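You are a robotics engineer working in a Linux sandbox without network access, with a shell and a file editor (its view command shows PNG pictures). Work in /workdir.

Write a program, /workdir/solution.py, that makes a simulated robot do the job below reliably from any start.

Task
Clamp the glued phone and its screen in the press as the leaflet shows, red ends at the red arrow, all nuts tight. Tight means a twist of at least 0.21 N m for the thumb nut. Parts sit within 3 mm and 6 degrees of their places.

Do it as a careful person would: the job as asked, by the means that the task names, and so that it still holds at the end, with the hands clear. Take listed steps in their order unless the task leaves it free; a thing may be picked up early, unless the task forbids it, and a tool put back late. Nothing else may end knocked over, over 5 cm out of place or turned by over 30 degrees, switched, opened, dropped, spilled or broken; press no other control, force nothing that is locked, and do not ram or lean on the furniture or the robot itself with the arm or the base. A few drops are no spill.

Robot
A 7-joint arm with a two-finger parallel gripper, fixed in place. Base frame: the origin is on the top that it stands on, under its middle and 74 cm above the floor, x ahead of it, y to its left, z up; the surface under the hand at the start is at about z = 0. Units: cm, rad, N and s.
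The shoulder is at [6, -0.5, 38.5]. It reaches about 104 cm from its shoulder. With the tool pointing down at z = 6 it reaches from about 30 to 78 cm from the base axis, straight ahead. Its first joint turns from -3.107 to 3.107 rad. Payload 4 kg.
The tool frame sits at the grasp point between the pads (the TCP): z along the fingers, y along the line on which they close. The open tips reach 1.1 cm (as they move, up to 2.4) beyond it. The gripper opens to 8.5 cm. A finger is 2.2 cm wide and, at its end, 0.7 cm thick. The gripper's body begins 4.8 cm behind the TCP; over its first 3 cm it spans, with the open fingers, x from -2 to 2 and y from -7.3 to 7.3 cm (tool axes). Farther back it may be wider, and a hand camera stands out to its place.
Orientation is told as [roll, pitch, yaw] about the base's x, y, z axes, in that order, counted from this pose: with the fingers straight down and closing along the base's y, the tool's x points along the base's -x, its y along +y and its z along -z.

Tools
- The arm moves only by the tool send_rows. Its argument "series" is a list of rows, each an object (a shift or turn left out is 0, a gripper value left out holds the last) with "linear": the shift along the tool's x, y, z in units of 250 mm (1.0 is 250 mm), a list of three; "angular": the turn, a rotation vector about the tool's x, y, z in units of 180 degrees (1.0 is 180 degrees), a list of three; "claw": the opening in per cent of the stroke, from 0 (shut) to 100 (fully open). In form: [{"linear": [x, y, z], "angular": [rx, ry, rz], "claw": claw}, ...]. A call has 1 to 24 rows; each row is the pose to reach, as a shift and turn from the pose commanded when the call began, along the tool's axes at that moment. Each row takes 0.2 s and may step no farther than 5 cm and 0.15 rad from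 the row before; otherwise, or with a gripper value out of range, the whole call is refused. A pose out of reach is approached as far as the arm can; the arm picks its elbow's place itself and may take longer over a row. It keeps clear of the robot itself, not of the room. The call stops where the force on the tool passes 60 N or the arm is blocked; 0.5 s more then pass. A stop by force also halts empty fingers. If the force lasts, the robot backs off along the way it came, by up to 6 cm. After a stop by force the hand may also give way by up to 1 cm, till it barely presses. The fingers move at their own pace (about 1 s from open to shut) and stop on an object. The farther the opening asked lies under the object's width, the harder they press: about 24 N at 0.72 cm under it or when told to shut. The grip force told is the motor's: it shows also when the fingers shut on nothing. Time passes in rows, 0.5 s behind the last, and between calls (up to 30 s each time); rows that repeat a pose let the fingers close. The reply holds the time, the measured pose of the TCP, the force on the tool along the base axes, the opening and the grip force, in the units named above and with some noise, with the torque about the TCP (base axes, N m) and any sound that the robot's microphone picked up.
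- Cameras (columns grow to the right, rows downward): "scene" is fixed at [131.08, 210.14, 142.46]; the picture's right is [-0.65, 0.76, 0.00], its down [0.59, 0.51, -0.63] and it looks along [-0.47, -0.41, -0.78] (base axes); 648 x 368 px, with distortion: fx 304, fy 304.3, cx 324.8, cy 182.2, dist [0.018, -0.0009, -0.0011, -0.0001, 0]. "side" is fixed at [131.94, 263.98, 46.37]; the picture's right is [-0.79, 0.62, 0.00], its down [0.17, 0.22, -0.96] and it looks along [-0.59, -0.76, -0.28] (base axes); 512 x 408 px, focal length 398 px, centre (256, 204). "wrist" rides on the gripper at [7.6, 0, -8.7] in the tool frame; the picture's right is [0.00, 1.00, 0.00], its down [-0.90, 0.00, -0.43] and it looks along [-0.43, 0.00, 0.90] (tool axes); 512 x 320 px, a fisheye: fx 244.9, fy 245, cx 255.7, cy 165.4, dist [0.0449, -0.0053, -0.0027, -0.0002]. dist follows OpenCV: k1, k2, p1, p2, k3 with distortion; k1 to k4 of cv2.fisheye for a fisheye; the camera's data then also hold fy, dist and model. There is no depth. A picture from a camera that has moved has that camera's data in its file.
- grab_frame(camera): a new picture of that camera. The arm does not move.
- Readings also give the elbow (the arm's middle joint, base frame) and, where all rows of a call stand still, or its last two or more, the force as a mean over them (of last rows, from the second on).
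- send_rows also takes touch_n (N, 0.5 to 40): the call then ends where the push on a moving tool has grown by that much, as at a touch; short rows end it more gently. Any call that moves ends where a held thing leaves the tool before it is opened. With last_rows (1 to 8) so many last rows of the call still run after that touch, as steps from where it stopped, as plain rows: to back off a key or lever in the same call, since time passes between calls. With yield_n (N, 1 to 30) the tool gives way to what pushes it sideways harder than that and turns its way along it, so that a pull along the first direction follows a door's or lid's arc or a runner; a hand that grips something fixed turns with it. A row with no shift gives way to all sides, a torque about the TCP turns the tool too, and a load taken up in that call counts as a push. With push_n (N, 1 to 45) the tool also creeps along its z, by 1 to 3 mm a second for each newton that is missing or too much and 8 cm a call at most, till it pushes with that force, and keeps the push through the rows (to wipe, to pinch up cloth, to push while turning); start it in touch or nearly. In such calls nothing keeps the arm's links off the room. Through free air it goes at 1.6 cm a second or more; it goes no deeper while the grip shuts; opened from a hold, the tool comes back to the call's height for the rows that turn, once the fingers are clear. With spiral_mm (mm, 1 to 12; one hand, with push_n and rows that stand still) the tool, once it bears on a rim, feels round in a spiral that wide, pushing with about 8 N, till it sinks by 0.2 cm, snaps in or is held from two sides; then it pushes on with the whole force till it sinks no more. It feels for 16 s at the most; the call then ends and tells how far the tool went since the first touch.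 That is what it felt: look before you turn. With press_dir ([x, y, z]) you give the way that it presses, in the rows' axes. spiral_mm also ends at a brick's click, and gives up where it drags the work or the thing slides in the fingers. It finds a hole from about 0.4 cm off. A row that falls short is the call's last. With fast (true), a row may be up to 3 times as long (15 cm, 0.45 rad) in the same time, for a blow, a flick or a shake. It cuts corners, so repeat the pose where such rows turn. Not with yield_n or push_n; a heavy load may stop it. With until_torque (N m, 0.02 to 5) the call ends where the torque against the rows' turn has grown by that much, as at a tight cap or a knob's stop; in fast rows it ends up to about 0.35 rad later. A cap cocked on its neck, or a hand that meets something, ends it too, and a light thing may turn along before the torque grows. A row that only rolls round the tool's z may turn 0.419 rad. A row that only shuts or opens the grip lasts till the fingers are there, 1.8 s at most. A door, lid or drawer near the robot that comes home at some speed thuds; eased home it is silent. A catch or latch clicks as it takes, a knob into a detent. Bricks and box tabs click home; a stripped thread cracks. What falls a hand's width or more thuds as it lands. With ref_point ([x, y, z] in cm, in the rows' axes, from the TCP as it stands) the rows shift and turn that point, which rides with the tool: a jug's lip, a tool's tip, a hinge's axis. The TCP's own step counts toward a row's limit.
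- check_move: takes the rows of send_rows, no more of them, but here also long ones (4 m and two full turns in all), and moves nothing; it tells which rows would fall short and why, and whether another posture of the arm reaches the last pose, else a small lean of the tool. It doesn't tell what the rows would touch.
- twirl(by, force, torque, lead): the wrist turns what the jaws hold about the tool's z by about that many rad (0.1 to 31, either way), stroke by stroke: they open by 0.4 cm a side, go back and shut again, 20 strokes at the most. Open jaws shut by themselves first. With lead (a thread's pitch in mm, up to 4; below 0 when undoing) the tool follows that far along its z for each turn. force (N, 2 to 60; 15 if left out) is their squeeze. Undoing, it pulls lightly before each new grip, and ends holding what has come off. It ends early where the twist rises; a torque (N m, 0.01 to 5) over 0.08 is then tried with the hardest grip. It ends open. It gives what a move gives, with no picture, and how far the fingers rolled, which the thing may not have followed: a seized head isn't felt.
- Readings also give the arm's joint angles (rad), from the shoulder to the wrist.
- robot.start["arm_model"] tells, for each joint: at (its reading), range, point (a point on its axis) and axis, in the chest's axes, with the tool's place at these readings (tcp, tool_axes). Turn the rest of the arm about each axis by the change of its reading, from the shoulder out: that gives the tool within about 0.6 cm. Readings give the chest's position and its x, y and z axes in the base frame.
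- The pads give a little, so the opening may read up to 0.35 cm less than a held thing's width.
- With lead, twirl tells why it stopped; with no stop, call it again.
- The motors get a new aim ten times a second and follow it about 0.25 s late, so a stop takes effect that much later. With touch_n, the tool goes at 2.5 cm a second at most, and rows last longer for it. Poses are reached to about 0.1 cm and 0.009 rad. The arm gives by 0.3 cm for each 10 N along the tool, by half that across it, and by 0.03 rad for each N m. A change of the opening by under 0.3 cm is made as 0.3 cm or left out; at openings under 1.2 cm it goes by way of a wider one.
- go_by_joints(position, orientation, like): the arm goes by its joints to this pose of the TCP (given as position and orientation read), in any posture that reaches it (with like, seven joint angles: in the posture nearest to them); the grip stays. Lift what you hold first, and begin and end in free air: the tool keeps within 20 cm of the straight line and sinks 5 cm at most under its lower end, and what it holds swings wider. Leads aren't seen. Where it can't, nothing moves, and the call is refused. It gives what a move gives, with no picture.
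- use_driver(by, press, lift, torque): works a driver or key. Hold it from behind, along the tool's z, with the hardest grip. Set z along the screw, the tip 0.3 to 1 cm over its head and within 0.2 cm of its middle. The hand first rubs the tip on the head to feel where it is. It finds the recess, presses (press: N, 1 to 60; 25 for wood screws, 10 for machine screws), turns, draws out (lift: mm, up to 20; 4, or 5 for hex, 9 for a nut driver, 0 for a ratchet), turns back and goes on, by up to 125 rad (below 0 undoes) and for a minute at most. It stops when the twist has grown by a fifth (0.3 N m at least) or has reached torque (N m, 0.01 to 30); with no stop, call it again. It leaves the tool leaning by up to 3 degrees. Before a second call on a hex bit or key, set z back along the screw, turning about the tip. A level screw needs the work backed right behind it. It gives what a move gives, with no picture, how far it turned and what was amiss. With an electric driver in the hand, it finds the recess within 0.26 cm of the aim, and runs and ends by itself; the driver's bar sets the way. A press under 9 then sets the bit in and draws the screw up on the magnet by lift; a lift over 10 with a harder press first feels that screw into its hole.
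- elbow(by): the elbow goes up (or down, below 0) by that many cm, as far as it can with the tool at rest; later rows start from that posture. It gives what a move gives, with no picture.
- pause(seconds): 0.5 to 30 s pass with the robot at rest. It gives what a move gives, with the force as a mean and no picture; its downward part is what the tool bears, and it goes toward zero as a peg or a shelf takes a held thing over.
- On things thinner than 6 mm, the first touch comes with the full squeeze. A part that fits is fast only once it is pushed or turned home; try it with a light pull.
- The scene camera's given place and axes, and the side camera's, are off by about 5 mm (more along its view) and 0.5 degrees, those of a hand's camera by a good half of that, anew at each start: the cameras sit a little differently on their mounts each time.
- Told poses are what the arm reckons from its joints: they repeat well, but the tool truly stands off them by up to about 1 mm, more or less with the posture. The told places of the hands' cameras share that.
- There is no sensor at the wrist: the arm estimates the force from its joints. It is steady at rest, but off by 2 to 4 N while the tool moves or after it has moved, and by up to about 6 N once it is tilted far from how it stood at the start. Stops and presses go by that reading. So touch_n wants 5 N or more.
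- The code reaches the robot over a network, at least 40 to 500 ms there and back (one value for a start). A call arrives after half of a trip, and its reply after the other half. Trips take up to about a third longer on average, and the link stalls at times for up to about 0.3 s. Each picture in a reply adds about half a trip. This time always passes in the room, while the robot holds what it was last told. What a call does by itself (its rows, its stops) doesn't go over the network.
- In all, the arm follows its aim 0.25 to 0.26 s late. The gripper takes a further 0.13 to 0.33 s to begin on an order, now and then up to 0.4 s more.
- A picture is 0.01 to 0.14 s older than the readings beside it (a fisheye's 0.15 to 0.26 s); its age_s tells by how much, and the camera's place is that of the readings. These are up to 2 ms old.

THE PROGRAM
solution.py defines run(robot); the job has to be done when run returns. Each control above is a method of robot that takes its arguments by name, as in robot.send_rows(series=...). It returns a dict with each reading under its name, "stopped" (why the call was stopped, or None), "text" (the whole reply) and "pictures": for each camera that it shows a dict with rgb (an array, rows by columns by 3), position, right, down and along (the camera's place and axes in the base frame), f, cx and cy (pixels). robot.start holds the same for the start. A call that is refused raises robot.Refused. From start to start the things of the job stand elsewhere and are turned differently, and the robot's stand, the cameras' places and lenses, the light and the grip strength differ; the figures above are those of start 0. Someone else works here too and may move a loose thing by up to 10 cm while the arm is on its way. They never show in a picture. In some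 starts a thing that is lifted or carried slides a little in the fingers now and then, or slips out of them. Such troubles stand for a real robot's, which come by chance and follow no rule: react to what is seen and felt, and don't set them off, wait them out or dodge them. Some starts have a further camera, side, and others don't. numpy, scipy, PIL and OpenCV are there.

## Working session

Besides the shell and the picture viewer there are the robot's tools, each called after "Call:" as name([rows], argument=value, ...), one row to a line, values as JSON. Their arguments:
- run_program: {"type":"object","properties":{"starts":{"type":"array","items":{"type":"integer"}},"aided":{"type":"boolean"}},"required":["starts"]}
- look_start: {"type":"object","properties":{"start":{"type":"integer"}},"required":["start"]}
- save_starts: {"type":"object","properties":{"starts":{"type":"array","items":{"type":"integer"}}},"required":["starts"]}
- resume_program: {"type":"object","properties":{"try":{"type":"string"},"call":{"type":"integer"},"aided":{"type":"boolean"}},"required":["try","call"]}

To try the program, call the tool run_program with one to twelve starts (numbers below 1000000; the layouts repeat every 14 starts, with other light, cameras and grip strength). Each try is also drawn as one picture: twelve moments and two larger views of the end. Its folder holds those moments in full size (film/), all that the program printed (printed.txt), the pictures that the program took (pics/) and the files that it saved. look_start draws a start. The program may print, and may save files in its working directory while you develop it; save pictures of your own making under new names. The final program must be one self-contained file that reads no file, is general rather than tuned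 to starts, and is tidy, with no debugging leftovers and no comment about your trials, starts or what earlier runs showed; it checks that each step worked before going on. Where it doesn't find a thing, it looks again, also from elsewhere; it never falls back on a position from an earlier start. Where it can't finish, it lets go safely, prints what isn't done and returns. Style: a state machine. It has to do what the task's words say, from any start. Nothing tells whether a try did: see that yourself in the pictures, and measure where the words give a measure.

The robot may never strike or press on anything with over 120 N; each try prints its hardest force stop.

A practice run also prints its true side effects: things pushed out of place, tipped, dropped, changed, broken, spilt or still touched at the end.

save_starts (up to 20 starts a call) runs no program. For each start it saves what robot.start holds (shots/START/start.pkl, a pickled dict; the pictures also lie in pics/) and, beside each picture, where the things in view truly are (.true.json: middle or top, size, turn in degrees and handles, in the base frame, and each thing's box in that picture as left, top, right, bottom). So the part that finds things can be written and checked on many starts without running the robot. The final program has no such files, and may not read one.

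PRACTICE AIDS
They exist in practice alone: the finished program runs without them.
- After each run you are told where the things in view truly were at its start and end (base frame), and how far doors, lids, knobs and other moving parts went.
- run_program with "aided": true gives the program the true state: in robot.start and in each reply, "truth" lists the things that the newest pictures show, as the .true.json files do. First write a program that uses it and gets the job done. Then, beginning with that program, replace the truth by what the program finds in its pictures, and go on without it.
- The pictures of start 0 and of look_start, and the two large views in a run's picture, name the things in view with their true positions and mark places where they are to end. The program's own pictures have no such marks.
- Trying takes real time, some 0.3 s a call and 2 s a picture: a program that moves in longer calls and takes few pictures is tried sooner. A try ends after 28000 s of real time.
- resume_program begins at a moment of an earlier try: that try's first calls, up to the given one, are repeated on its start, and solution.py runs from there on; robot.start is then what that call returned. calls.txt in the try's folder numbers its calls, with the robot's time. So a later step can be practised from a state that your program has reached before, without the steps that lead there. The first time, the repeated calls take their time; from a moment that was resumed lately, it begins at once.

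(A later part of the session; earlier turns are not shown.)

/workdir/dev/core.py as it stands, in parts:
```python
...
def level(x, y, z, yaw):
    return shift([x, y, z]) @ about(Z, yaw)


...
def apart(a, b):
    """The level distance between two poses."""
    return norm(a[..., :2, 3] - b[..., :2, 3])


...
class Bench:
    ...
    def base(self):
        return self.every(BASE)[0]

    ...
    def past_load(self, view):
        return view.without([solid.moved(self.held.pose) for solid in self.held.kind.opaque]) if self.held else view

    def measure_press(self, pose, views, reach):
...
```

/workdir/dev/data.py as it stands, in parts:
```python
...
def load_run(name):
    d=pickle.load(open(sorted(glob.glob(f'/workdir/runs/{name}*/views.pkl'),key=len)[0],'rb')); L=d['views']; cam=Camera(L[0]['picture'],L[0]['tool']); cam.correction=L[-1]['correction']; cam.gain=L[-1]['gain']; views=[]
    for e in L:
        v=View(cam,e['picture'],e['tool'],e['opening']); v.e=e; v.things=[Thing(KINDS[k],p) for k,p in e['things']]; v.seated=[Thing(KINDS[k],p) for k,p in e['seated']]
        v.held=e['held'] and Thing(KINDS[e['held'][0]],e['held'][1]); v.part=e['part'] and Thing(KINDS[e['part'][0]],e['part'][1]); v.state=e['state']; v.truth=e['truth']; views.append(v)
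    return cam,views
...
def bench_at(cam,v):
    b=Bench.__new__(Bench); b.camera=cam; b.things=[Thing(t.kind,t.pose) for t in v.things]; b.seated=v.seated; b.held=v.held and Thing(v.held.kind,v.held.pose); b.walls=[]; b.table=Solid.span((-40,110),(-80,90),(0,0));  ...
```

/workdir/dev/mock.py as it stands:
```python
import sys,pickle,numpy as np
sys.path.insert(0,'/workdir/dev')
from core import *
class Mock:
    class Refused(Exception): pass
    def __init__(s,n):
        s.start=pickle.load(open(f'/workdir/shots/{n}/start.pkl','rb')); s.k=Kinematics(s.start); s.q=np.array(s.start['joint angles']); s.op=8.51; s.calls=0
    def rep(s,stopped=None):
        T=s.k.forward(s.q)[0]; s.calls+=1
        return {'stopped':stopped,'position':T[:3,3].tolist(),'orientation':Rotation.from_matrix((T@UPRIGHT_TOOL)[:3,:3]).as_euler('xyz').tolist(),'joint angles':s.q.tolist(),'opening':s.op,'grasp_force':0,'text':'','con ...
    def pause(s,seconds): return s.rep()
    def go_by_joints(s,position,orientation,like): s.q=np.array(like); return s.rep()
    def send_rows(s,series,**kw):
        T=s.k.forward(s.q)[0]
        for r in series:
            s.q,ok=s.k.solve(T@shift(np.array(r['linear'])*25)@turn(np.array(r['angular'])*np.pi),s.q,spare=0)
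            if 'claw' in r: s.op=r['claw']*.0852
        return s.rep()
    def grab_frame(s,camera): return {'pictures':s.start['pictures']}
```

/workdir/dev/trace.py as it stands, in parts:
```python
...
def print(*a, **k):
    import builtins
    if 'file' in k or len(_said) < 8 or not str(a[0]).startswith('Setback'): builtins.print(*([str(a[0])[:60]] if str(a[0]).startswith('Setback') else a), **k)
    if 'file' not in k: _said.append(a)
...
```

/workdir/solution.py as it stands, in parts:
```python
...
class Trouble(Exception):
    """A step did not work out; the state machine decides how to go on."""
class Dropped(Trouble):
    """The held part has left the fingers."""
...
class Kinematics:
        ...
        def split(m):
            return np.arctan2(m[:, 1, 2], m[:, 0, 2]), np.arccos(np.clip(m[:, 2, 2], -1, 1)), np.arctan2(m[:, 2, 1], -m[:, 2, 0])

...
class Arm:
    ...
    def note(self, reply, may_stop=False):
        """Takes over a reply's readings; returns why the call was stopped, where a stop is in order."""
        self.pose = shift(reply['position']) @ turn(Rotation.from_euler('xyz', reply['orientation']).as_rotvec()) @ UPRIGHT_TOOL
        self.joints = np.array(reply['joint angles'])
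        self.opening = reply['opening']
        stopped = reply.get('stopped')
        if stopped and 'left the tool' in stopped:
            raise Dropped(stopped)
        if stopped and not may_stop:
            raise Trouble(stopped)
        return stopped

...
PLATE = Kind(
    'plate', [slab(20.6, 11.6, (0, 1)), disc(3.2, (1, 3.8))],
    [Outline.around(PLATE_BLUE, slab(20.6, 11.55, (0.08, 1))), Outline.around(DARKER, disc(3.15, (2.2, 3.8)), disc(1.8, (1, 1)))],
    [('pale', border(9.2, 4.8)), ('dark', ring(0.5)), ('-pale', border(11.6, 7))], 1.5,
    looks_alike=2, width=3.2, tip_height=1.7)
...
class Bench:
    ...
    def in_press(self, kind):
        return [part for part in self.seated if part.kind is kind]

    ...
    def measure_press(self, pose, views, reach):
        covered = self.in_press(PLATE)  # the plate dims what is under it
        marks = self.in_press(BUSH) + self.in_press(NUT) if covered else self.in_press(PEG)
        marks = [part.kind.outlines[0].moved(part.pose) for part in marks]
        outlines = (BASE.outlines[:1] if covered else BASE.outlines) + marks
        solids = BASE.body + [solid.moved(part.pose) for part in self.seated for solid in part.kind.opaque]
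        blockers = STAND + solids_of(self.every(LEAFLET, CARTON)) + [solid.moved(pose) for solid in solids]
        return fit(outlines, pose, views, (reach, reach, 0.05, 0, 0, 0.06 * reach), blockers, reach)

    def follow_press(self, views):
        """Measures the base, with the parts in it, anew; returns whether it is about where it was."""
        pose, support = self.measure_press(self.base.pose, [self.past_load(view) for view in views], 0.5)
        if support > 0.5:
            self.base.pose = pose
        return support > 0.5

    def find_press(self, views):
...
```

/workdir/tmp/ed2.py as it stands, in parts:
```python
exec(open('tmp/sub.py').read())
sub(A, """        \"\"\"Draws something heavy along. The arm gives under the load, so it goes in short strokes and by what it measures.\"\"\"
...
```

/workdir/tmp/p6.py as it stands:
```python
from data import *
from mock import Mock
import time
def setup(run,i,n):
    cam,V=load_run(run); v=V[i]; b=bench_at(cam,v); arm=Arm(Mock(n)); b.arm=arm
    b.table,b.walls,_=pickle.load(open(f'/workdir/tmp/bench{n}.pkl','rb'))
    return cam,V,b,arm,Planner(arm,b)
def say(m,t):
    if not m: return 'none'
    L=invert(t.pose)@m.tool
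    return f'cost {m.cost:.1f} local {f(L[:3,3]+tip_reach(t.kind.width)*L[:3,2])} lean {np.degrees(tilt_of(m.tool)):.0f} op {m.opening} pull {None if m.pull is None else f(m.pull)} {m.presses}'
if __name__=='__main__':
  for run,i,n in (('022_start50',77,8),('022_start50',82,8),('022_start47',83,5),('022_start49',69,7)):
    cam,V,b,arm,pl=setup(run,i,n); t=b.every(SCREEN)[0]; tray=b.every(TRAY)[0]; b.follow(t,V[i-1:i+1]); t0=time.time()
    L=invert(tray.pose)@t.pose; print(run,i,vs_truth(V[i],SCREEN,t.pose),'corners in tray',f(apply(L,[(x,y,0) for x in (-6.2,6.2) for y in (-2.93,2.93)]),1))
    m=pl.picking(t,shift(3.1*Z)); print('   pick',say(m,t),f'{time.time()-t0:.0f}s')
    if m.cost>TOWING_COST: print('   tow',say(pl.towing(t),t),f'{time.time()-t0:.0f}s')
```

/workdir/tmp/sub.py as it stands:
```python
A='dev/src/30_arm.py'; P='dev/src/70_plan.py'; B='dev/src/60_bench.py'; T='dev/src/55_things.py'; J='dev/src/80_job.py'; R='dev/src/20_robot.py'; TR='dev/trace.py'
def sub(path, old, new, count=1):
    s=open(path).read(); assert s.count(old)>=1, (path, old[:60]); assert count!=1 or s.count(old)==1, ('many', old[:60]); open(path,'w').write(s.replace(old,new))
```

```bash
cd /workdir && cat dev/src/40_camera.py dev/src/45_fit.py dev/src/50_room.py; cat dev/build.py
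```

```text
# ---------------------------------------------------------------------------- the wrist camera

TABLE_COLOUR = np.array([1.22, 1.0, 0.75])


def ramp(values, zero, one):
    return np.clip((values - zero) / (one - zero), 0, 1)


def told_place(picture):
    axes = np.stack([picture['right'], picture['down'], picture['along']], 1)
    return shift(picture['position']) @ turn(Rotation.from_matrix(axes).as_rotvec())


class Camera:
    """The fisheye lens, its place on the hand and its colour balance."""

    def __init__(self, picture, tool):
        self.focal = np.array([picture['f'], picture['fy']])
        self.centre = np.array([picture['cx'], picture['cy']])
        self.bend = np.r_[picture['dist'][::-1], 1]
        self.size = np.array(picture['rgb'].shape[1::-1])
        self.mount = invert(tool) @ told_place(picture)
        self.correction = np.eye(4)
        self.gain = TABLE_COLOUR / (185, 148, 105)
        self.masks = {}

    def pixels(self, points):
        """Where points in the camera's own frame show."""
        off = np.maximum(norm(points[..., :2]), 1e-9)
        angle = np.minimum(np.arctan2(off, points[..., 2]), 1.6)
        return points[..., :2] * (angle * np.polyval(self.bend, angle ** 2) / off)[..., None] * self.focal + self.centre

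    @cached_property
    def rays(self):
        """Where the pixels of a picture of half the size look, in the camera's own frame."""
        flat = (grid(*(np.arange(0.5, size, 2) for size in self.size[::-1]))[:, ::-1] - self.centre) / self.focal
        angles = np.linspace(0, 1.5, 100)
        angle = np.interp(norm(flat), angles * np.polyval(self.bend, angles ** 2), angles)
        return np.c_[unit(flat) * np.sin(angle)[:, None], np.cos(angle)]

    def mask(self, opening):
        """1 where the picture shows the room, 0 on the fingers and outside the lens's circle."""
        key = round(opening, 1), self.correction.tobytes()
        if key not in self.masks:
            circle = cv2.circle(np.zeros(self.size[::-1], np.uint8), self.centre.astype(int).tolist(), int(1.1 * self.focal[0]), 1, -1)
            hand = finger_solids(opening) + [PALM[0].moved(shift([-0.4, 0, -0.1]))]
            self.masks[key] = self.uncovered(hand) * cv2.erode(circle, np.ones((9, 9)), borderValue=0)
        return self.masks[key]

    def uncovered(self, solids):
        """1 where the picture is clear of these solids, which ride with the tool."""
        eye = self.mount @ self.correction
        hidden = np.any([solid.hides(eye[:3, 3], apply(eye, 50 * self.rays)) for solid in solids], axis=0)
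        mask = cv2.resize(np.float32(~hidden).reshape(self.size[1] // 2, -1), self.size.tolist(), interpolation=cv2.INTER_NEAREST)
        return cv2.erode(mask, np.ones((7, 7)))

    def balance(self, views):
        """Scales the colours so that the table's wood gets its known colour."""
        colours = np.vstack([view.rgb[view.mask > 0][::7] for view in views]).astype(float)
        red, green, blue = colours.T
        warmth = (red - blue) / (red + blue + 1)
        wood = colours[(warmth > 0.19) & (warmth < 0.42) & (np.abs(2 * green - red - blue) < 0.4 * (red - blue)) & (red > 60)]
        unclipped = wood[wood[:, 0] < 0.96 * np.percentile(red, 99.5)]
        if len(unclipped) > 500:
            tint = np.median(unclipped / unclipped[:, 1:2], 0)
            self.gain = TABLE_COLOUR / (tint * np.median(wood[:, 1]))


def sample(image, pixels):
    """The image's values at pixel positions of any shape, 0 outside."""
    flat = pixels.reshape(-1, 2).astype(np.float32)
    padded = np.resize(flat, (-(-len(flat) // 1024), 1024, 2))
    values = cv2.remap(image, padded, None, cv2.INTER_LINEAR)
    return values.reshape((-1,) + image.shape[2:])[:len(flat)].reshape(pixels.shape[:-1] + image.shape[2:])


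class View:
    """One picture, with the place that it was taken from."""

    def __init__(self, camera, picture, tool, opening):
        self.camera, self.tool, self.opening = camera, tool, opening
        self.rgb, self.told = picture['rgb'], told_place(picture)
        self.mask = camera.mask(opening)

    @property
    def eye(self):
        return self.told @ self.camera.correction

    def without(self, load):
        """The same picture with what the hand holds left out."""
        view = copy.copy(self)
        view.mask = self.mask * self.camera.uncovered(load)
        return view

    def pixels(self, points):
        eye = self.eye
        return self.camera.pixels((points - eye[:3, 3]) @ eye[:3, :3])

    def shows(self, points, blockers=()):
        seen = sample(self.mask, self.pixels(points)) > 0.99
        for solid in blockers:
            seen &= ~solid.hides(self.eye[:3, 3], points)
        return seen

    @cached_property
    def colours(self):
        return cv2.GaussianBlur(self.rgb.astype(np.float32), (0, 0), 0.6) * self.camera.gain.astype(np.float32)

    @cached_property
    def shades(self):
        """How well each pixel fits each named colour, from 0 to 1."""
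        red, green, blue = np.moveaxis(self.colours + 0.03, -1, 0)
        u, v = np.log(red / green), np.log(green / blue)
        neutral = ramp(np.abs(u), 0.14, 0.08) * ramp(np.abs(v), 0.2, 0.13)
        return {
            'wood': ramp(np.abs(u - 0.2), 0.22, 0.12) * ramp(v, 0.12, 0.19) * ramp(v, 0.55, 0.4),
            'blue': ramp(v, -0.32, -0.44),
            'navy': ramp(v, -0.03, -0.1),
            'red': ramp(u, 0.38, 0.6) * ramp(v, 0.5, 0.35),
            'green': ramp(u, -0.3, -0.55) * ramp(v, 0.1, 0.25),
            'brass': ramp(v - u, 0.17, 0.35) * ramp(u, -0.2, -0.1),
            'pale': neutral * ramp(green, 0.5, 0.7),
            'dark': ramp(green, 0.62, 0.42),
            'grey': neutral * ramp(green, 0.95, 0.7),
        }


# ---------------------------------------------------------------------------- measuring by outlines

BLUER, REDDER, PALER, DARKER = (-1, 0, 1), (1, -1, 0), (0, 0, 1), (0, -0.6, 0)
# The following tints are little swayed by the part's own shading.
PEG_BLUE, PAD_GREEN, PLATE_BLUE = (-0.5, -0.55, 0.45), (-0.7, 1.1, -0.7), (-2.5, 1.5, 1)
BUSH_RED, NUT_BRASS = (0.46, -1, 0), (1, 0, -1.6)
GLARE = 0.4  # by so many pixels an outline may show too wide or too narrow all round


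@dataclass
class Outline:
    """Points whose convex hull shows as an edge. The tint tells inside from outside; without it, any change does."""
    points: np.ndarray
    tint: tuple = None
    sides: tuple = (-1, 1)  # from where it shows: 1 is from the thing's top, -1 from its underside

    @classmethod
    def around(cls, tint, *solids, sides=(-1, 1)):
        return cls(np.vstack([solid.skin() for solid in solids]), tint, sides)

    def moved(self, pose):
        return Outline(apply(pose, self.points), self.tint, self.sides)

    def trace(self, eye):
        """Points along the edge as it shows from the eye, some three pixels apart."""
        rays = self.points - eye
        ahead = unit(rays.mean(0))
        across = unit(np.cross(ahead, np.eye(3)[np.abs(ahead).argmin()]))
        flat = rays @ np.c_[across, np.cross(ahead, across)] / np.maximum(rays @ ahead, 0.1)[:, None]
        hull = cv2.convexHull(flat.astype(np.float32), returnPoints=False).ravel()
        loop = rays[np.r_[hull, hull[0]]]
        along = np.r_[0, np.cumsum(norm(np.diff(unit(loop), axis=0)))]
        places = np.linspace(0, along[-1], int(np.clip(along[-1] / 0.012, 10, 120)), endpoint=False)
        return [eye + np.stack([np.interp(places + nudge, along, axis) for axis in loop.T], 1) for nudge in (1e-4, 1e-3)]


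def find_edges(view, pose, outlines, blockers, reach):
    """Rows of: a point on an outline, its normal, the pixel where the edge is, how clear it is, which outline."""
    eye, rows = view.eye[:3, 3], [np.zeros((0, 9))]
    for index, outline in enumerate(outlines):
        if not outline.sides[0] <= unit(eye - pose[:3, 3]) @ pose[:3, 2] <= outline.sides[1]:
            continue
        placed = outline.moved(pose)
        points, ahead = placed.trace(eye)
        pixels = view.pixels(points)
        normals = unit(view.pixels(ahead) - pixels)[:, ::-1] * (1, -1)
        normals *= np.sign((normals * (pixels - pixels.mean(0))).sum())
        span = max(reach * view.camera.focal[0] / norm(points - eye).mean(), 1.5)
        offsets = np.arange(-round(2 * span) - 3, round(2 * span) + 4) / 2
        lines = pixels[:, None] + offsets[:, None] * normals[:, None]
        colours = sample(view.colours, lines)
        steps = colours[:, :-4] - colours[:, 4:]
        steps = norm(steps) / 1.5 if outline.tint is None else steps @ outline.tint
        steps *= sample(view.mask, lines[:, 2:-2]) > 0.99
        peaks = (steps[:, 1:-1] >= steps[:, :-2]) & (steps[:, 1:-1] > steps[:, 2:])
        best = (peaks * steps[:, 1:-1].clip(0, 0.35) / (1 + (offsets[3:-3] / span) ** 2)).argmax(1)
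        before, peak, after = (steps[np.arange(len(best)), best + k] for k in range(3))
        offset = offsets[best + 3] + np.clip(0.25 * (after - before) / np.maximum(2 * peak - before - after, 1e-6), -0.3, 0.3)
        clear = ramp(peak, 0.04, 0.14) * peaks[np.arange(len(best)), best]
        found = np.c_[apply(invert(pose), points), normals, pixels + offset[:, None] * normals, clear, np.full(len(clear), index)]
        rows.append(found[view.shows(points, blockers)])
    return np.vstack(rows)


def twist(values):
    return shift(values[:3]) @ turn(values[3:])


def fit(outlines, pose, views, slack, blockers=(), reach=0.6, frame=None, camera_slack=(0,) * 6):
    """Lays the outlines on the pictures' edges; returns the pose and the share of the edges that bear it out.

    The slack tells how far the pose may be off, along and about the axes of the frame. With camera_slack,
    the camera's place on the hand is measured as well.
    """
    frame = shift(pose[:3, 3]) if frame is None else frame
    camera, scales = views[0].camera, np.r_[slack, camera_slack]
    local, correction, values = invert(frame) @ pose, camera.correction, np.zeros(12)

    def settle(values):
        camera.correction = correction @ twist(values[6:] * scales[6:])
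        return frame @ twist(values[:6] * scales[:6]) @ local

    def misses(values):
        placed = settle(values)
        return np.concatenate([((view.pixels(apply(placed, rows[:, :3])) - rows[:, 5:7]) * rows[:, 3:5]).sum(1)
                               for view, rows in zip(views, edges)])

    for span in (reach, reach, reach / 2, reach / 4, 0.1, 0.05):
        edges = [find_edges(view, settle(values), outlines, blockers, span) for view in views]
        (clear, owner), miss = np.vstack(edges)[:, 7:].T, misses(values)
        if clear.sum() < 6:
            settle(0 * values)
            return pose, 0.0
        slopes = np.stack([(misses(values + 1e-3 * step) - miss) * 1e3 if scale else 0 * miss
                           for step, scale in zip(np.eye(12), scales)], 1)
        slopes = np.c_[slopes, GLARE * (owner[:, None] == np.arange(len(outlines)))]
        unknowns = np.r_[values, np.zeros(len(outlines))]
        for _ in range(5):
            spread = max(0.5, 1.5 * np.median(np.abs(miss[clear > 0])))
            weights = clear / (1 + (miss / spread) ** 2) ** 2 / (1 + spread ** 2)
            change = -np.linalg.solve(slopes.T * weights @ slopes + np.eye(len(unknowns)), slopes.T @ (weights * miss) + unknowns)
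            unknowns, miss = unknowns + change, miss + slopes @ change
        values = unknowns[:12]
    return settle(values), float((clear * (np.abs(miss) < 1)).sum() / max(len(clear), 12))


# ---------------------------------------------------------------------------- the room

FLOOR = Solid.span((-300, 300), (-300, 300), (-50, 0))
CEILING = Solid.span((-300, 300), (-300, 300), (94, 150))
TALLEST = 28


def warmth(colours):
    return (colours[..., 0] - colours[..., 2]) / (colours[..., 0] + colours[..., 2] + 0.02)


def find_table(views):
    """The table's top, from the wood's colour and its straight edges."""
    axis = np.arange(-130, 150)
    points = grid(axis, axis, [0])
    total, colours = np.zeros(len(points)), np.zeros((len(points), 3))
    for view in views:
        distance = norm(points - view.eye[:3, 3])
        weight = view.shows(points, STAND) * (distance < 135) / distance ** 2
        total += weight
        colours += weight[:, None] * sample(view.colours, view.pixels(points))
    colours = cv2.GaussianBlur((colours / (total[:, None] + 1e-12)).reshape(len(axis), -1, 3), (0, 0), 0.7)
    warm, seen = warmth(colours), cv2.erode((total > 0).astype(np.uint8).reshape(len(axis), -1), np.ones((7, 7)))
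    green, yellow = colours[..., 1], warmth(colours[..., [1, 0, 2]])
    overexposed = (green > 1) & (warm > 0.08) & (yellow > np.maximum(0.085, 0.68 * warm)) & (yellow < 0.16)  # its red is clipped
    wood = ((green > 0.4) & (warm > 0.195) & (warm < 0.36)) | overexposed
    wood = cv2.morphologyEx(wood.astype(np.uint8), cv2.MORPH_OPEN, np.ones((4, 4)))
    count, labels, stats, _ = cv2.connectedComponentsWithStats(cv2.dilate(wood, np.ones((13, 13))))
    if count < 2:
        raise Trouble('the table is not to be seen')
    top = labels == 1 + stats[1:, cv2.CC_STAT_AREA].argmax()
    slopes = np.stack(np.gradient(np.clip(warm, 0.08, 0.22)), -1)[top & (seen > 0)]
    places = points[(top & (seen > 0)).ravel(), :2]

    def straightness(yaw):
        normals = about(Z, yaw)[:2, :2].T
        return sum((np.bincount((places @ n + 300).astype(int), slopes @ n) ** 2).sum() for n in normals)

    yaw = max(np.radians(np.arange(0.25, 90, 0.5)), key=straightness)
    low, high = np.percentile(apply(about(Z, -yaw), points[(top & (wood > 0)).ravel()]), (0.2, 99.8), axis=0)
    return Solid(about(Z, yaw) @ shift((low + high) / 2), tuple((high - low) / 2))


def find_walls(table, views):
    """A wall is taken to stand at each edge of the table beyond which the brownish floor does not show."""
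    walls = []
    for side in range(4):
        frame, edge, length = table.pose @ about(Z, side * math.pi / 2), table.half[side % 2], table.half[1 - side % 2]
        beyond = apply(frame, grid(edge + np.arange(4, 14, 2), np.arange(-length, length, 2), [0]))
        seen = np.concatenate([warmth(sample(view.colours, view.pixels(beyond)))[view.shows(beyond, STAND)] for view in views])
        if len(seen) < 100 or (seen > 0.07).mean() < 0.3:
            walls.append(Solid.span((edge - 2, 300), (-300, 300), (-50, 150)).moved(frame))
    return walls


import sys,glob,os
d=os.path.dirname(os.path.abspath(__file__))
src=''.join(open(f).read() for f in sorted(glob.glob(d+'/src/*.py'))).rstrip()+'\n'
open(d+'/core.py','w').write(src)
if len(sys.argv)>1:
    extra='' if sys.argv[1]=='final' else '\n\n'+'\n\n'.join(open(f).read() for f in sys.argv[1:])
    open(d+'/../solution.py','w').write(src+extra)
```

```bash
cd /workdir && for r in 030_start99 029_start92; do tmp/ctx $r "base is not where" 8 3 1 | cut -c1-190; echo; done; tmp/ctx 029_start93 "fell short" 8 3 1 | cut -c1-190; grep -c "^AFTER_SETBACK" runs/030*/log.txt
```

```text
  fit pad v92x1 s=1.00 d=[0.08,0.02,-0.03] r=[0.1,0.2,-0.5] z=11.09 err [0.04,0.05,-0.02] yaw -0.4 tilt 6.8/7
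  move cost 1.2 at [47.9,23.1,5.8] lean 36 q [0.6,1.2,0,0.9,0.1,1.6,0.2] 
SEAT #399 pad
  fit pad v93x1 s=0.99 d=[0.03,0.05,0.01] r=[0.1,0.2,0.2] z=9.80 err [0,0.01,0] yaw -0.1 tilt 0.5/1
  fit base v93x1 s=0.76 d=[0,0.01,-0.01] r=[0,0,0] z=0.00 err [-0.03,0.08,0] yaw -0.3 tilt 0.0/0
  #402  {t10} [47.89,23.11,7.7] F [1,1,1] g 30.5 op 5.56 
  fit pad v94x1 s=0.78 d=[0.02,0.02,0] r=[0,-0.1,-0.1] z=5.26 err [0.01,0,-0.04] yaw -0.1 tilt 0.2/1
  fit base v94x1 s=0.47 d=[0.07,0,0.01] r=[0,0,0.4] z=0.01 err [0.05,0.08,0.01] yaw 0.0 tilt 0.0/0
AFTER_SETBACK #404 pad the base is not where it was
RECOVER #404 pad
  #405   [47.87,23.11,12.21] F [0,0,-1] g 31.2 op 5.56 
CARRY #405 pad

  fit plate v106x1 s=0.91 d=[0.05,-0.01,0.04] r=[0.2,0.1,-0.2] z=10.59 err [0.03,0.03,0.09] yaw 0.0 tilt 0.2/0
  move cost 0.5 at [31.3,28.3,8.6] lean 24 q [0.6,0.7,0,1.9,-0.5,0.8,-0.6] 
SEAT #471 plate
  fit plate v107x1 s=0.73 d=[0.03,-0.03,0.01] r=[-0.2,-0.1,-0.1] z=9.78 err [0.08,-0.01,-0.02] yaw 0.6 tilt 0.2/0
  fit base v107x1 s=0.51 d=[0.02,-0.02,0] r=[0,0,0.1] z=-0.00 err [0.15,0.01,0] yaw 0.5 tilt 0.0/0
  #474  {t10} [31.24,28.28,13.44] F [1,0,-3] g 24.2 op 3.17 
  fit plate v108x1 s=0.93 d=[-0.02,0,-0.02] r=[0,0,0] z=9.20 err [0.03,0,0] yaw 0.1 tilt 0.3/0
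  fit base v108x1 s=0.45 d=[-0.01,0.01,0] r=[0,0,0] z=-0.01 err [0.14,0.02,-0.01] yaw 0.5 tilt 0.0/0
AFTER_SETBACK #476 plate the base is not where it was
RECOVER #476 plate
  #477   [31.17,28.32,14.04] F [0,-1,-4] g 23.9 op 3.17 
CARRY #477 plate

  fit pad v86x1 s=1.00 d=[-0.06,-0.03,0] r=[0,0,0] z=0.90 err [0.05,-0.1,0] yaw 0.8 tilt 7.9/8
  fit pad v86x1 s=1.00 d=[-0.01,0,0] r=[0,0,0.1] z=0.90 err [0.05,-0.1,0] yaw 0.9 tilt 8.0/8
  fit pad v86x1 s=1.00 d=[0,0.01,0] r=[0,0,0.1] z=0.90 err [0.05,-0.09,0] yaw 0.9 tilt 7.9/8
  #368  {t10} [84.01,44.4,7.31] F [-1,0,0] g 30.8 op 0.0 
   KEY out of reach,approached as far as the arm can row 17 (row 17: joint 4 at its end (1 is at the shoulder); short by 0.4 cm and 0
   TEXT time_s: 692.5 | position: [84.01,44.4,7.31] | orientation: [-0.037,0.56,-2.627] | contact_force: [-0.6,-0.3,0.5] | ft_torque: [-0.02,-0.1,0.09] | opening: 0.0 | g
  #370  {t10} [84.01,44.41,6.91] F [-1,0,0] g 30.5 op 0.0 
   TEXT time_s: 695.1 | position: [84.01,44.41,6.91] | orientation: [-0.037,0.562,-2.628] | contact_force: [-0.9,0.4,0.1] | ft_torque: [-0.04,-0.1,0.06] | opening: 0.0 | 
AFTER_SETBACK #371 pad the arm fell short
RECOVER #371 pad
  #372  {'claw': 0} [84.02,44.41,6.92] F [-1,0,0] g 30.4 op 0.0 
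  #373   [82.03,43.35,15.03] F [-1,1,0] g 30.6 op 0.0 
runs/030_start100/log.txt:0
runs/030_start101/log.txt:0
runs/030_start102/log.txt:0
runs/030_start103/log.txt:0
runs/030_start104/log.txt:0
runs/030_start105/log.txt:3
runs/030_start106/log.txt:0
runs/030_start107/log.txt:1
runs/030_start108/log.txt:0
runs/030_start109/log.txt:0
runs/030_start98/log.txt:0
runs/030_start99/log.txt:1
```

```bash
cd /workdir && grep -h "^AFTER_SETBACK" runs/029*/log.txt runs/030*/log.txt | sed -e 's/^AFTER_SETBACK #[0-9]* //' -e 's/left [0-9]* ([0-9]*s) //' -e 's/stopped in row [0-9]*: //' | cut -c1-60 | sort | uniq -c | sort -rn; echo; cat > tmp/q34.py <<'EOF'
import glob,re,collections,numpy as np
S=collections.defaultdict(list)
for p in glob.glob('runs/029*/log.txt')+glob.glob('runs/030*/log.txt'):
    st=None
    for l in open(p):
        m=re.match(r'([A-Z_]+) #\d+ (\w*)',l)
        if m: st=m[1],m[2]; k=0
        m=re.match(r'  fit (\w+) v\d+x(\d) s=([\d.]+)',l)
        if m and st[0] in('SEAT','CONFIRM','CARRY') and m[1]!='nut': S[st+(m[1],)].append(float(m[3]))
for k in sorted(S): print(k,len(S[k]),np.percentile(S[k],(0,2,10,50)).round(2))
EOF
./py tmp/q34.py
```

```text
     11 nut the nut does not go down to its seat
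      4 nut the held thing left the tool; the commanded pose is now 
      3 peg the held thing left the tool; the commanded pose is now 
      3 pad there is no way to take the pad
      2 plate the plate is not where it was
      2 pad the held thing left the tool; the commanded pose is now 
      2 pad no place to look from is in reach
      1 plate the base is not where it was
      1 phone the held thing left the tool; the commanded pose is no
      1 pad the pad is not where it was
      1 pad the base is not where it was
      1 pad the arm fell short
      1 nut the nut is not where it was
      1 bush the held thing left the tool; the commanded pose is now

('CARRY', 'bush', 'bush') 94 [0.48 0.6  0.75 1.  ]
('CARRY', 'pad', 'pad') 51 [0.72 0.76 0.93 1.  ]
('CARRY', 'peg', 'peg') 150 [0.26 0.31 0.8  0.94]
('CARRY', 'phone', 'phone') 28 [0.79 0.8  0.82 0.85]
('CARRY', 'plate', 'plate') 26 [0.69 0.7  0.82 0.92]
('CARRY', 'screen', 'screen') 29 [0.23 0.48 0.73 0.93]
('CONFIRM', 'bush', 'base') 92 [0.65 0.67 0.73 0.86]
('CONFIRM', 'bush', 'bush') 92 [0.93 0.94 0.97 1.  ]
('CONFIRM', 'pad', 'base') 47 [0.7  0.76 0.78 0.9 ]
('CONFIRM', 'pad', 'pad') 94 [0.72 0.73 0.83 0.96]
('CONFIRM', 'peg', 'base') 144 [0.79 0.85 0.88 0.93]
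('CONFIRM', 'peg', 'peg') 144 [1. 1. 1. 1.]
('CONFIRM', 'phone', 'base') 24 [0.77 0.77 0.79 0.87]
('CONFIRM', 'phone', 'phone') 48 [0.8  0.81 0.83 0.95]
('CONFIRM', 'plate', 'base') 23 [0.49 0.49 0.53 0.6 ]
('CONFIRM', 'plate', 'plate') 46 [0.72 0.73 0.75 0.96]
('CONFIRM', 'screen', 'base') 24 [0.83 0.83 0.85 0.9 ]
('CONFIRM', 'screen', 'screen') 48 [0.59 0.59 0.69 0.78]
('SEAT', 'bush', 'base') 184 [0.58 0.69 0.74 0.86]
('SEAT', 'bush', 'bush') 276 [0.65 0.73 0.77 0.96]
('SEAT', 'nut', 'base') 201 [0.55 0.57 0.68 0.89]
('SEAT', 'pad', 'base') 96 [0.47 0.63 0.76 0.9 ]
('SEAT', 'pad', 'pad') 143 [0.6  0.65 0.77 0.95]
('SEAT', 'peg', 'base') 289 [0.67 0.81 0.89 0.97]
('SEAT', 'peg', 'peg') 433 [0.47 0.6  0.71 0.93]
('SEAT', 'phone', 'base') 48 [0.61 0.68 0.71 0.89]
('SEAT', 'phone', 'phone') 72 [0.74 0.79 0.83 0.86]
('SEAT', 'plate', 'base') 48 [0.45 0.5  0.55 0.67]
('SEAT', 'plate', 'plate') 72 [0.55 0.56 0.64 0.85]
('SEAT', 'screen', 'base') 48 [0.59 0.65 0.76 0.9 ]
('SEAT', 'screen', 'screen') 72 [0.39 0.44 0.57 0.78]
```

```bash
cd /workdir && python3 dev/build.py && cat > tmp/q35.py <<'EOF'
import sys; sys.path.insert(0,'tmp')
from p6 import *
rng=np.random.default_rng(0); import collections
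W=collections.defaultdict(list)
for run in ('029_start92','030_start99','030_start104','030_start107'):
    cam,V=load_run(run)
    for v in V:
        if v.state!='seat' or not v.held or (v.held.kind.is_round and rng.random()<.7): continue
        b=bench_at(cam,v); true=b.base.pose; pv=[b.past_load(v)]
        for k in range(10):
            d=rng.uniform(.7,5); a=rng.uniform(0,6.28)
            p,s=b.measure_press(true@level(d*np.cos(a),d*np.sin(a),0,rng.normal(0,.05)),pv,.5)
            if apart(p,true)>.4: W[v.held.kind.name].append(s)
for k in W: print(k,len(W[k]),np.percentile(W[k],(50,90,98,100)).round(2))
EOF
./py tmp/q35.py
```

```text
peg 106 [0.08 0.3  0.36 0.49]
pad 238 [0.04 0.29 0.46 0.66]
phone 113 [0.   0.28 0.52 1.  ]
screen 112 [0.04 0.43 0.67 0.76]
plate 134 [0.05 0.26 0.31 0.43]
bush 171 [0.09 0.48 0.62 0.83]
nut 143 [0.11 0.39 0.55 0.62]
```

```bash
cd /workdir && cat > tmp/ed3.py <<'EOF'
exec(open('tmp/sub.py').read())
sub(B, """        if support > 0.5:
            self.base.pose = pose
        return support > 0.5
""", """        is_there = support > (0.38 if self.held and self.held.kind is PLATE else 0.5)  # the plate dims what is under it
        if is_there:
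            self.base.pose = pose
        return is_there
""")
sub(B, """        covered = self.in_press(PLATE)  # the plate dims what is under it
""", """        covered = self.in_press(PLATE)
""")
sub(A, """            raise Dropped(stopped)
        if stopped and not may_stop:
            raise Trouble(stopped)
""", """            raise Dropped('the part has left the fingers')
        if stopped and not may_stop:
            raise Trouble(stopped.split(';')[0])
""")
EOF
python3 tmp/ed3.py; python3 dev/build.py final; cat > tmp/lint.py <<'EOF'
import ast,re,collections
s=open('solution.py').read(); t=ast.parse(s)
words=collections.Counter(re.findall(r'[A-Za-z_]\w*',s))
defs=set()
for n in ast.walk(t):
    if isinstance(n,(ast.FunctionDef,ast.ClassDef)): defs.add(n.name)
    if isinstance(n,ast.Name) and isinstance(n.ctx,ast.Store): defs.add(n.id)
    if isinstance(n,ast.Attribute) and isinstance(n.ctx,ast.Store): defs.add(n.attr)
    if isinstance(n,(ast.Import,ast.ImportFrom)): defs|={(a.asname or a.name) for a in n.names}
print('once:',[d for d in defs if words[d]<2])
for fn in ast.walk(t):
    if isinstance(fn,ast.FunctionDef):
        st={n.id for n in ast.walk(fn) if isinstance(n,ast.Name) and isinstance(n.ctx,ast.Store)}|{a.arg for a in fn.args.args}
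        ld={n.id for n in ast.walk(fn) if isinstance(n,ast.Name) and isinstance(n.ctx,ast.Load)}
        u=st-ld-{'_','self','cls'}
        if u: print('unused in',fn.name,u)
import builtins
top={n.id for b in t.body for n in ast.walk(b) if isinstance(n,ast.Name) and isinstance(n.ctx,ast.Store)}|defs|set(dir(builtins))|{a.arg for n in ast.walk(t) if isinstance(n,ast.arguments) for a in n.args+n.kwonlyargs+[x for x in (n.vararg,n.kwarg) if x]}
print('undefined:',{n.id for n in ast.walk(t) if isinstance(n,ast.Name) and n.id not in top})
L=s.split('\n'); print(len(L),'lines; >120:',sum(len(l)>120 for l in L),'>130:',sum(len(l)>130 for l in L),'max',max(map(len,L)))
EOF
python3 tmp/lint.py; grep -n -i "start[0-9 ]\|trial\|earlier run\|debug\|truth\|TODO" solution.py | cut -c1-150
```

```text
once: ['__bool__']
undefined: set()
2238 lines; >120: 76 >130: 16 max 138
223:    """The seven joints as screws, with a shoulder-elbow-wrist formula to start the solving from."""
390:        start = self.pose
1640:                start = track[0] + gap * outward - 0.75 * Z
```

```bash
cd /workdir && cp solution.py tmp/before_wrap.py && awk 'length>120 {print FILENAME":"FNR":"$0}' dev/src/*.py | sed 's#dev/src/##; s#_[a-z]*.py##'
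```

```text
20:83:        arm = turn(unit(wrist) * np.reshape(swivel, (-1, 1))) @ about(Z, np.arctan2(wrist[:, 1], wrist[:, 0])) @ about(Y, lean)
20:87:            return np.arctan2(m[:, 1, 2], m[:, 0, 2]), np.arccos(np.clip(m[:, 2, 2], -1, 1)), np.arctan2(m[:, 2, 1], -m[:, 2, 0])
20:108:        knots = np.stack([points[..., 1, :], points[..., 3, :], points[..., 5, :], tools[..., :3, 3] - 18 * tools[..., :3, 2]], -2)
20:140:        return np.min([(solid.distance(beads) - radii).min(-1) for solid in self.solids if max(solid.half) > 1.2], axis=0)
30:25:        self.pose = shift(reply['position']) @ turn(Rotation.from_euler('xyz', reply['orientation']).as_rotvec()) @ UPRIGHT_TOOL
30:70:        """Draws something heavy along. The arm gives under the load, so it goes in short strokes, and one more if it lags."""
30:109:            strain = 3 * (np.maximum(0, (0.6, 0.3, 0.6, 0.08, 0.9, 0.3, 0.9) - room) ** 2).sum(1) + 0.2 * np.maximum(0, 5 - gap)
30:122:        lifts = np.r_[[Z * height for height in (4, 10, 20) * 2], self.random.uniform((-15, -15, 3), (15, 15, 30), (count, 3))]
30:153:            self.note(self.robot.go_by_joints(position=tools[-1, :3, 3].tolist(), orientation=angles.tolist(), like=joints.tolist()))
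30:161:        """Bends the wrist, which rows may leave bent the wrong way, back to its usual side; rises first if that needs room."""
30:180:                     for joints in np.linspace(start, end, math.floor((np.abs(end - start) / LONGEST_SWING).max()) + 2)[1:]]
40:46:            circle = cv2.circle(np.zeros(self.size[::-1], np.uint8), self.centre.astype(int).tolist(), int(1.1 * self.focal[0]), 1, -1)
40:55:        mask = cv2.resize(np.float32(~hidden).reshape(self.size[1] // 2, -1), self.size.tolist(), interpolation=cv2.INTER_NEAREST)
40:63:        wood = colours[(warmth > 0.19) & (warmth < 0.42) & (np.abs(2 * green - red - blue) < 0.4 * (red - blue)) & (red > 60)]
45:34:        return [eye + np.stack([np.interp(places + nudge, along, axis) for axis in loop.T], 1) for nudge in (1e-4, 1e-3)]
45:58:        offset = offsets[best + 3] + np.clip(0.25 * (after - before) / np.maximum(2 * peak - before - after, 1e-6), -0.3, 0.3)
45:60:        found = np.c_[apply(invert(pose), points), normals, pixels + offset[:, None] * normals, clear, np.full(len(clear), index)]
45:101:            change = -np.linalg.solve(slopes.T * weights @ slopes + np.eye(len(unknowns)), slopes.T @ (weights * miss) + unknowns)
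50:25:    overexposed = (green > 1) & (warm > 0.08) & (yellow > np.maximum(0.085, 0.68 * warm)) & (yellow < 0.16)  # its red is clipped
50:50:        seen = np.concatenate([warmth(sample(view.colours, view.pixels(beyond)))[view.shows(beyond, STAND)] for view in views])
55:76:    [('red', patch((-5.2, -4.8), (-1.6, 1.6))), ('pale', patch((-2, 3.6), (-1.6, 0))), ('dark', patch((-3.6, 5.2), (1.8, 1.8)))], 1.5,
55:82:    [('red', patch((-5.4, -5), (-1.2, 1.2))), ('navy', patch((-3.2, 0), (-2, 2))), ('navy', patch((0.4, 5.2), (-2, 2)))], 1.3,
55:87:    + [('-grey', patch((-5.2, 5.2), (y, y))) for y in (-4, 4)] + [('-grey', patch((x, x), (-2, 2))) for x in (-7.2, 7.2)], 1.0,
55:91:    [Outline.around(PLATE_BLUE, slab(20.6, 11.55, (0.08, 1))), Outline.around(DARKER, disc(3.15, (2.2, 3.8)), disc(1.8, (1, 1)))],
55:110:    [('pale', patch((-8.8, -3.2), (-5.2, 5.2))), ('pale', patch((3.2, 8.8), (-5.2, 5.2))), ('brass', patch((-0.4, 0.4), (-5.6, 5.6)))], 9,
55:198:        slope_x, slope_y, height = linprog(Z, -spots, -ground(apply(stance, spots), beneath, broad=1.8), bounds=(None, None)).x
55:223:        return other.kind is kind and norm(off[:2]) < 0.9 * max(kind.width, 1) and abs(off[2]) < (3 if kind.is_round else 1.4)
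55:227:        return Thing(self.kind, self.pose @ shift(Z * (4.72 if self.kind is PEG else 2 * self.kind.middle[2])) @ about(X, math.pi))
55:230:        """A flat thing that lies here, turned over and raised on one end, so that it falls back here the other way up."""
55:237:        return Thing(self.kind, level(x, y, floor + self.kind.width / 2, yaw) @ about(Y, math.pi / 2) @ shift(-self.kind.middle))
55:240:        """Other ways in which the thing may have come to lie here: on its side if it is round, else propped on an edge."""
55:243:        return [Thing(self.kind, self.pose @ shift(0.9 * Z) @ turn(side * lean)) for lean in (0.3 * X, 0.15 * Y) for side in (-1, 1)]
55:317:    roughs = [(rough, score) for rough, score in spot(kind, views, area, blockers, others * fallen) if not is_other(rough)]
55:322:            tipped, other = max((guess.measured(near, blockers, reach) for guess in rough.tipped()), key=lambda pair: pair[1])
60:38:        return sorted((part for part in self.every(*PARTS) if ground(part.middle, [self.base]) > 0), key=lambda part: -part.middle[2])
60:49:        return STAND + [solid.moved(thing.pose) for thing in self.every(LEAFLET, CARTON) + press for solid in thing.kind.opaque]
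60:115:        cells = cells[(self.table.distance(cells) < 3) & (norm(cells - shoulder) < 110) & (STAND[1].distance(cells) > 1)]
60:126:        radius, azimuth, yaw, pitch = grid((32, 46, 60, 72), np.arange(-2.1, 2.2, 0.3), np.arange(-2, 2.1), (0, 0.45, -0.45)).T
60:127:        tools = shift(shoulder + 34 * Z) @ about(Z, azimuth) @ shift(np.outer(radius, X)) @ about(Z, yaw) @ DOWNWARD @ about(Y, pitch)
60:132:        gains = np.array([np.minimum(quality(eye), np.maximum(0, 2 - have)) @ np.exp(-have) for eye in tools @ self.camera.mount])
60:144:            pose, support = fit(BASE.outlines, rough.pose, views, rough.slack, self.blockers(), 1.5, camera_slack=CAMERA_SLACK)
60:157:                others = self.things + [part for part in self.stack if all((part.pose != low.pose).any() for low in covered)]
60:164:        return kind.count - sum(thing.kind.name == kind.name for thing in self.things + self.seated + [self.held] * bool(self.held))
60:169:            return area.distance(thing.middle) < 0 and any(view.shows(thing.middle + Z, self.blockers()) for view in views)
60:189:            blue = np.hstack([sample(view.shades['blue'], view.pixels(top))[view.shows(top, self.blockers())] for view in views])
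60:210:            pose, other = fit(thing.kind.outlines, thing.resting(beneath), views, (0.3, 0.3, 0.04, 0.002, 0.002, 0.03), blockers, 0.4)
70:8:HOOK_GAPS = (2.0, 3.0)  # so far behind a pad's edge the finger tips come down to hook it: as a rule, and if they lean much
70:17:    """Straight ways to a part and away with it: between the hand's axis and the vertical, or bent away from the stand."""
70:58:    """Places on a flat thing where the shut finger tips can draw it, and which way its edge faces if they hook behind that.
70:104:        kinematics, spare = self.arm.kinematics, 0.05 if thing else 0.02  # a part that is still to be measured needs leeway
70:109:        index = np.flatnonzero(np.isfinite(extra) & (hand_height(tools, opening) > floor + 1.2) & (tools[:, 2, 2] < -0.4))
70:125:            moves += [Move(total[i], tools[index[chosen[i]]], way[chosen[i]], starts[i], opening) for i in np.flatnonzero(fine)]
70:136:        lowest = np.minimum(apply(tools, finger_tips(kind.width))[..., 2].min(1) + 0.1, hand_height(tools, opening) - 1.3)
70:162:        costs = 0.04 * norm(spots - self.arm.pose[:3, 3])[:, None] + np.where(room > 0.8, 0.4 * np.maximum(0, 4 - room), np.inf)
70:172:                choices, extra = [alike(kind, poses) for poses in (standing.pose, lying, standing.upended().pose)], extra.min()
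70:176:            move = next(filter(None, (self.placing(held, goals, HEADROOM + 2.2, drop, extra) for goals in choices)), Move())
70:179:                move.cost = move.cost / 3 + (0 if parked.will_fall_over else min(self.picking(parked.on_table(), seat).cost, 40))
70:200:                moves += self.rate(tools, ways, awkward + extra + stubbing, kind.width + spare, thing.underside, without)
70:247:            cost = min(cheapest(self.picks(end, thing)).cost, 20 + 4 * rubbing[-1]) + 0.2 * abs(self.arm.radius(end.middle) - HANDY)
70:248:            cost += 3 * self.sunk(rims, thing).max() + 30 * max(tilt_of(end.pose) - tilt_of(thing.pose), 0) + 0.2 * length - room
70:254:                risk = 100 * self.sunk(np.r_[track, track + gap * outward] - 0.85 * Z, thing) + 0.3 * length * rubbing.mean()
70:275:        tools = level(*thing.middle[:2], floor + 0.2, 0) @ about(Z, spin) @ shift(np.outer(aside, X)) @ leaning(thing.kind.width, lean)
70:279:        room = np.min([solid.distance(thing.middle + np.multiply.outer((0.4, 1), pulls)) for solid in solids], axis=0).sum(0)
70:280:        return next(filter(None, (self.first_to_pull(moves, pull, floor, thing) for pull in pulls[np.argsort(-room)[:8]])), Move())
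70:283:        """The best way to slide the press, by its plate's knob, to where the upright hand reaches the posts better, if need be."""
70:291:        board, solids = base.solids[0], [STAND[1]] + solids_of([thing for thing in self.bench.things if thing is not base])
80:183:        return self.reopen if is_lost and self.may_reopen and bench.in_press(PLATE) and not bench.in_press(NUT) else self.choose
80:193:        """Backs away from where something went wrong. What the hand still holds is tried again or, in turn, set aside."""
80:209:        """Looks closely at a place in doubt, from three sides. If that is the press, with nothing on top, its parts are checked."""
80:249:        return self.fetch(sorted(bench.every(self.step.kind), key=lambda part: abs(self.arm.radius(part.middle) - HANDY)))
80:252:        """Plans to take the first of the parts that lies well for it or, failing that, to draw one to a better place."""
80:392:        """Checks that the part has stayed in its seat. Before a pad or the plate hides more, the whole press is to be checked."""
80:405:        """Slides the press a little, by the plate's knob, because the hand has no room to turn a nut where it stands."""
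80:428:        fits = [fit(NUT.outlines[:1], base.pose @ shift(place + height * Z), [view], (0.05, 0.05, 0.4, 0, 0, 0), reach=0.5)
80:436:        """Looks at the nut that is being turned. A fresh one that stays out of sight has to be found and put on again."""
80:465:        """Runs a fresh nut down to a little over its bush; in a round of tightening, gives a nut a turn or two at the most.
```

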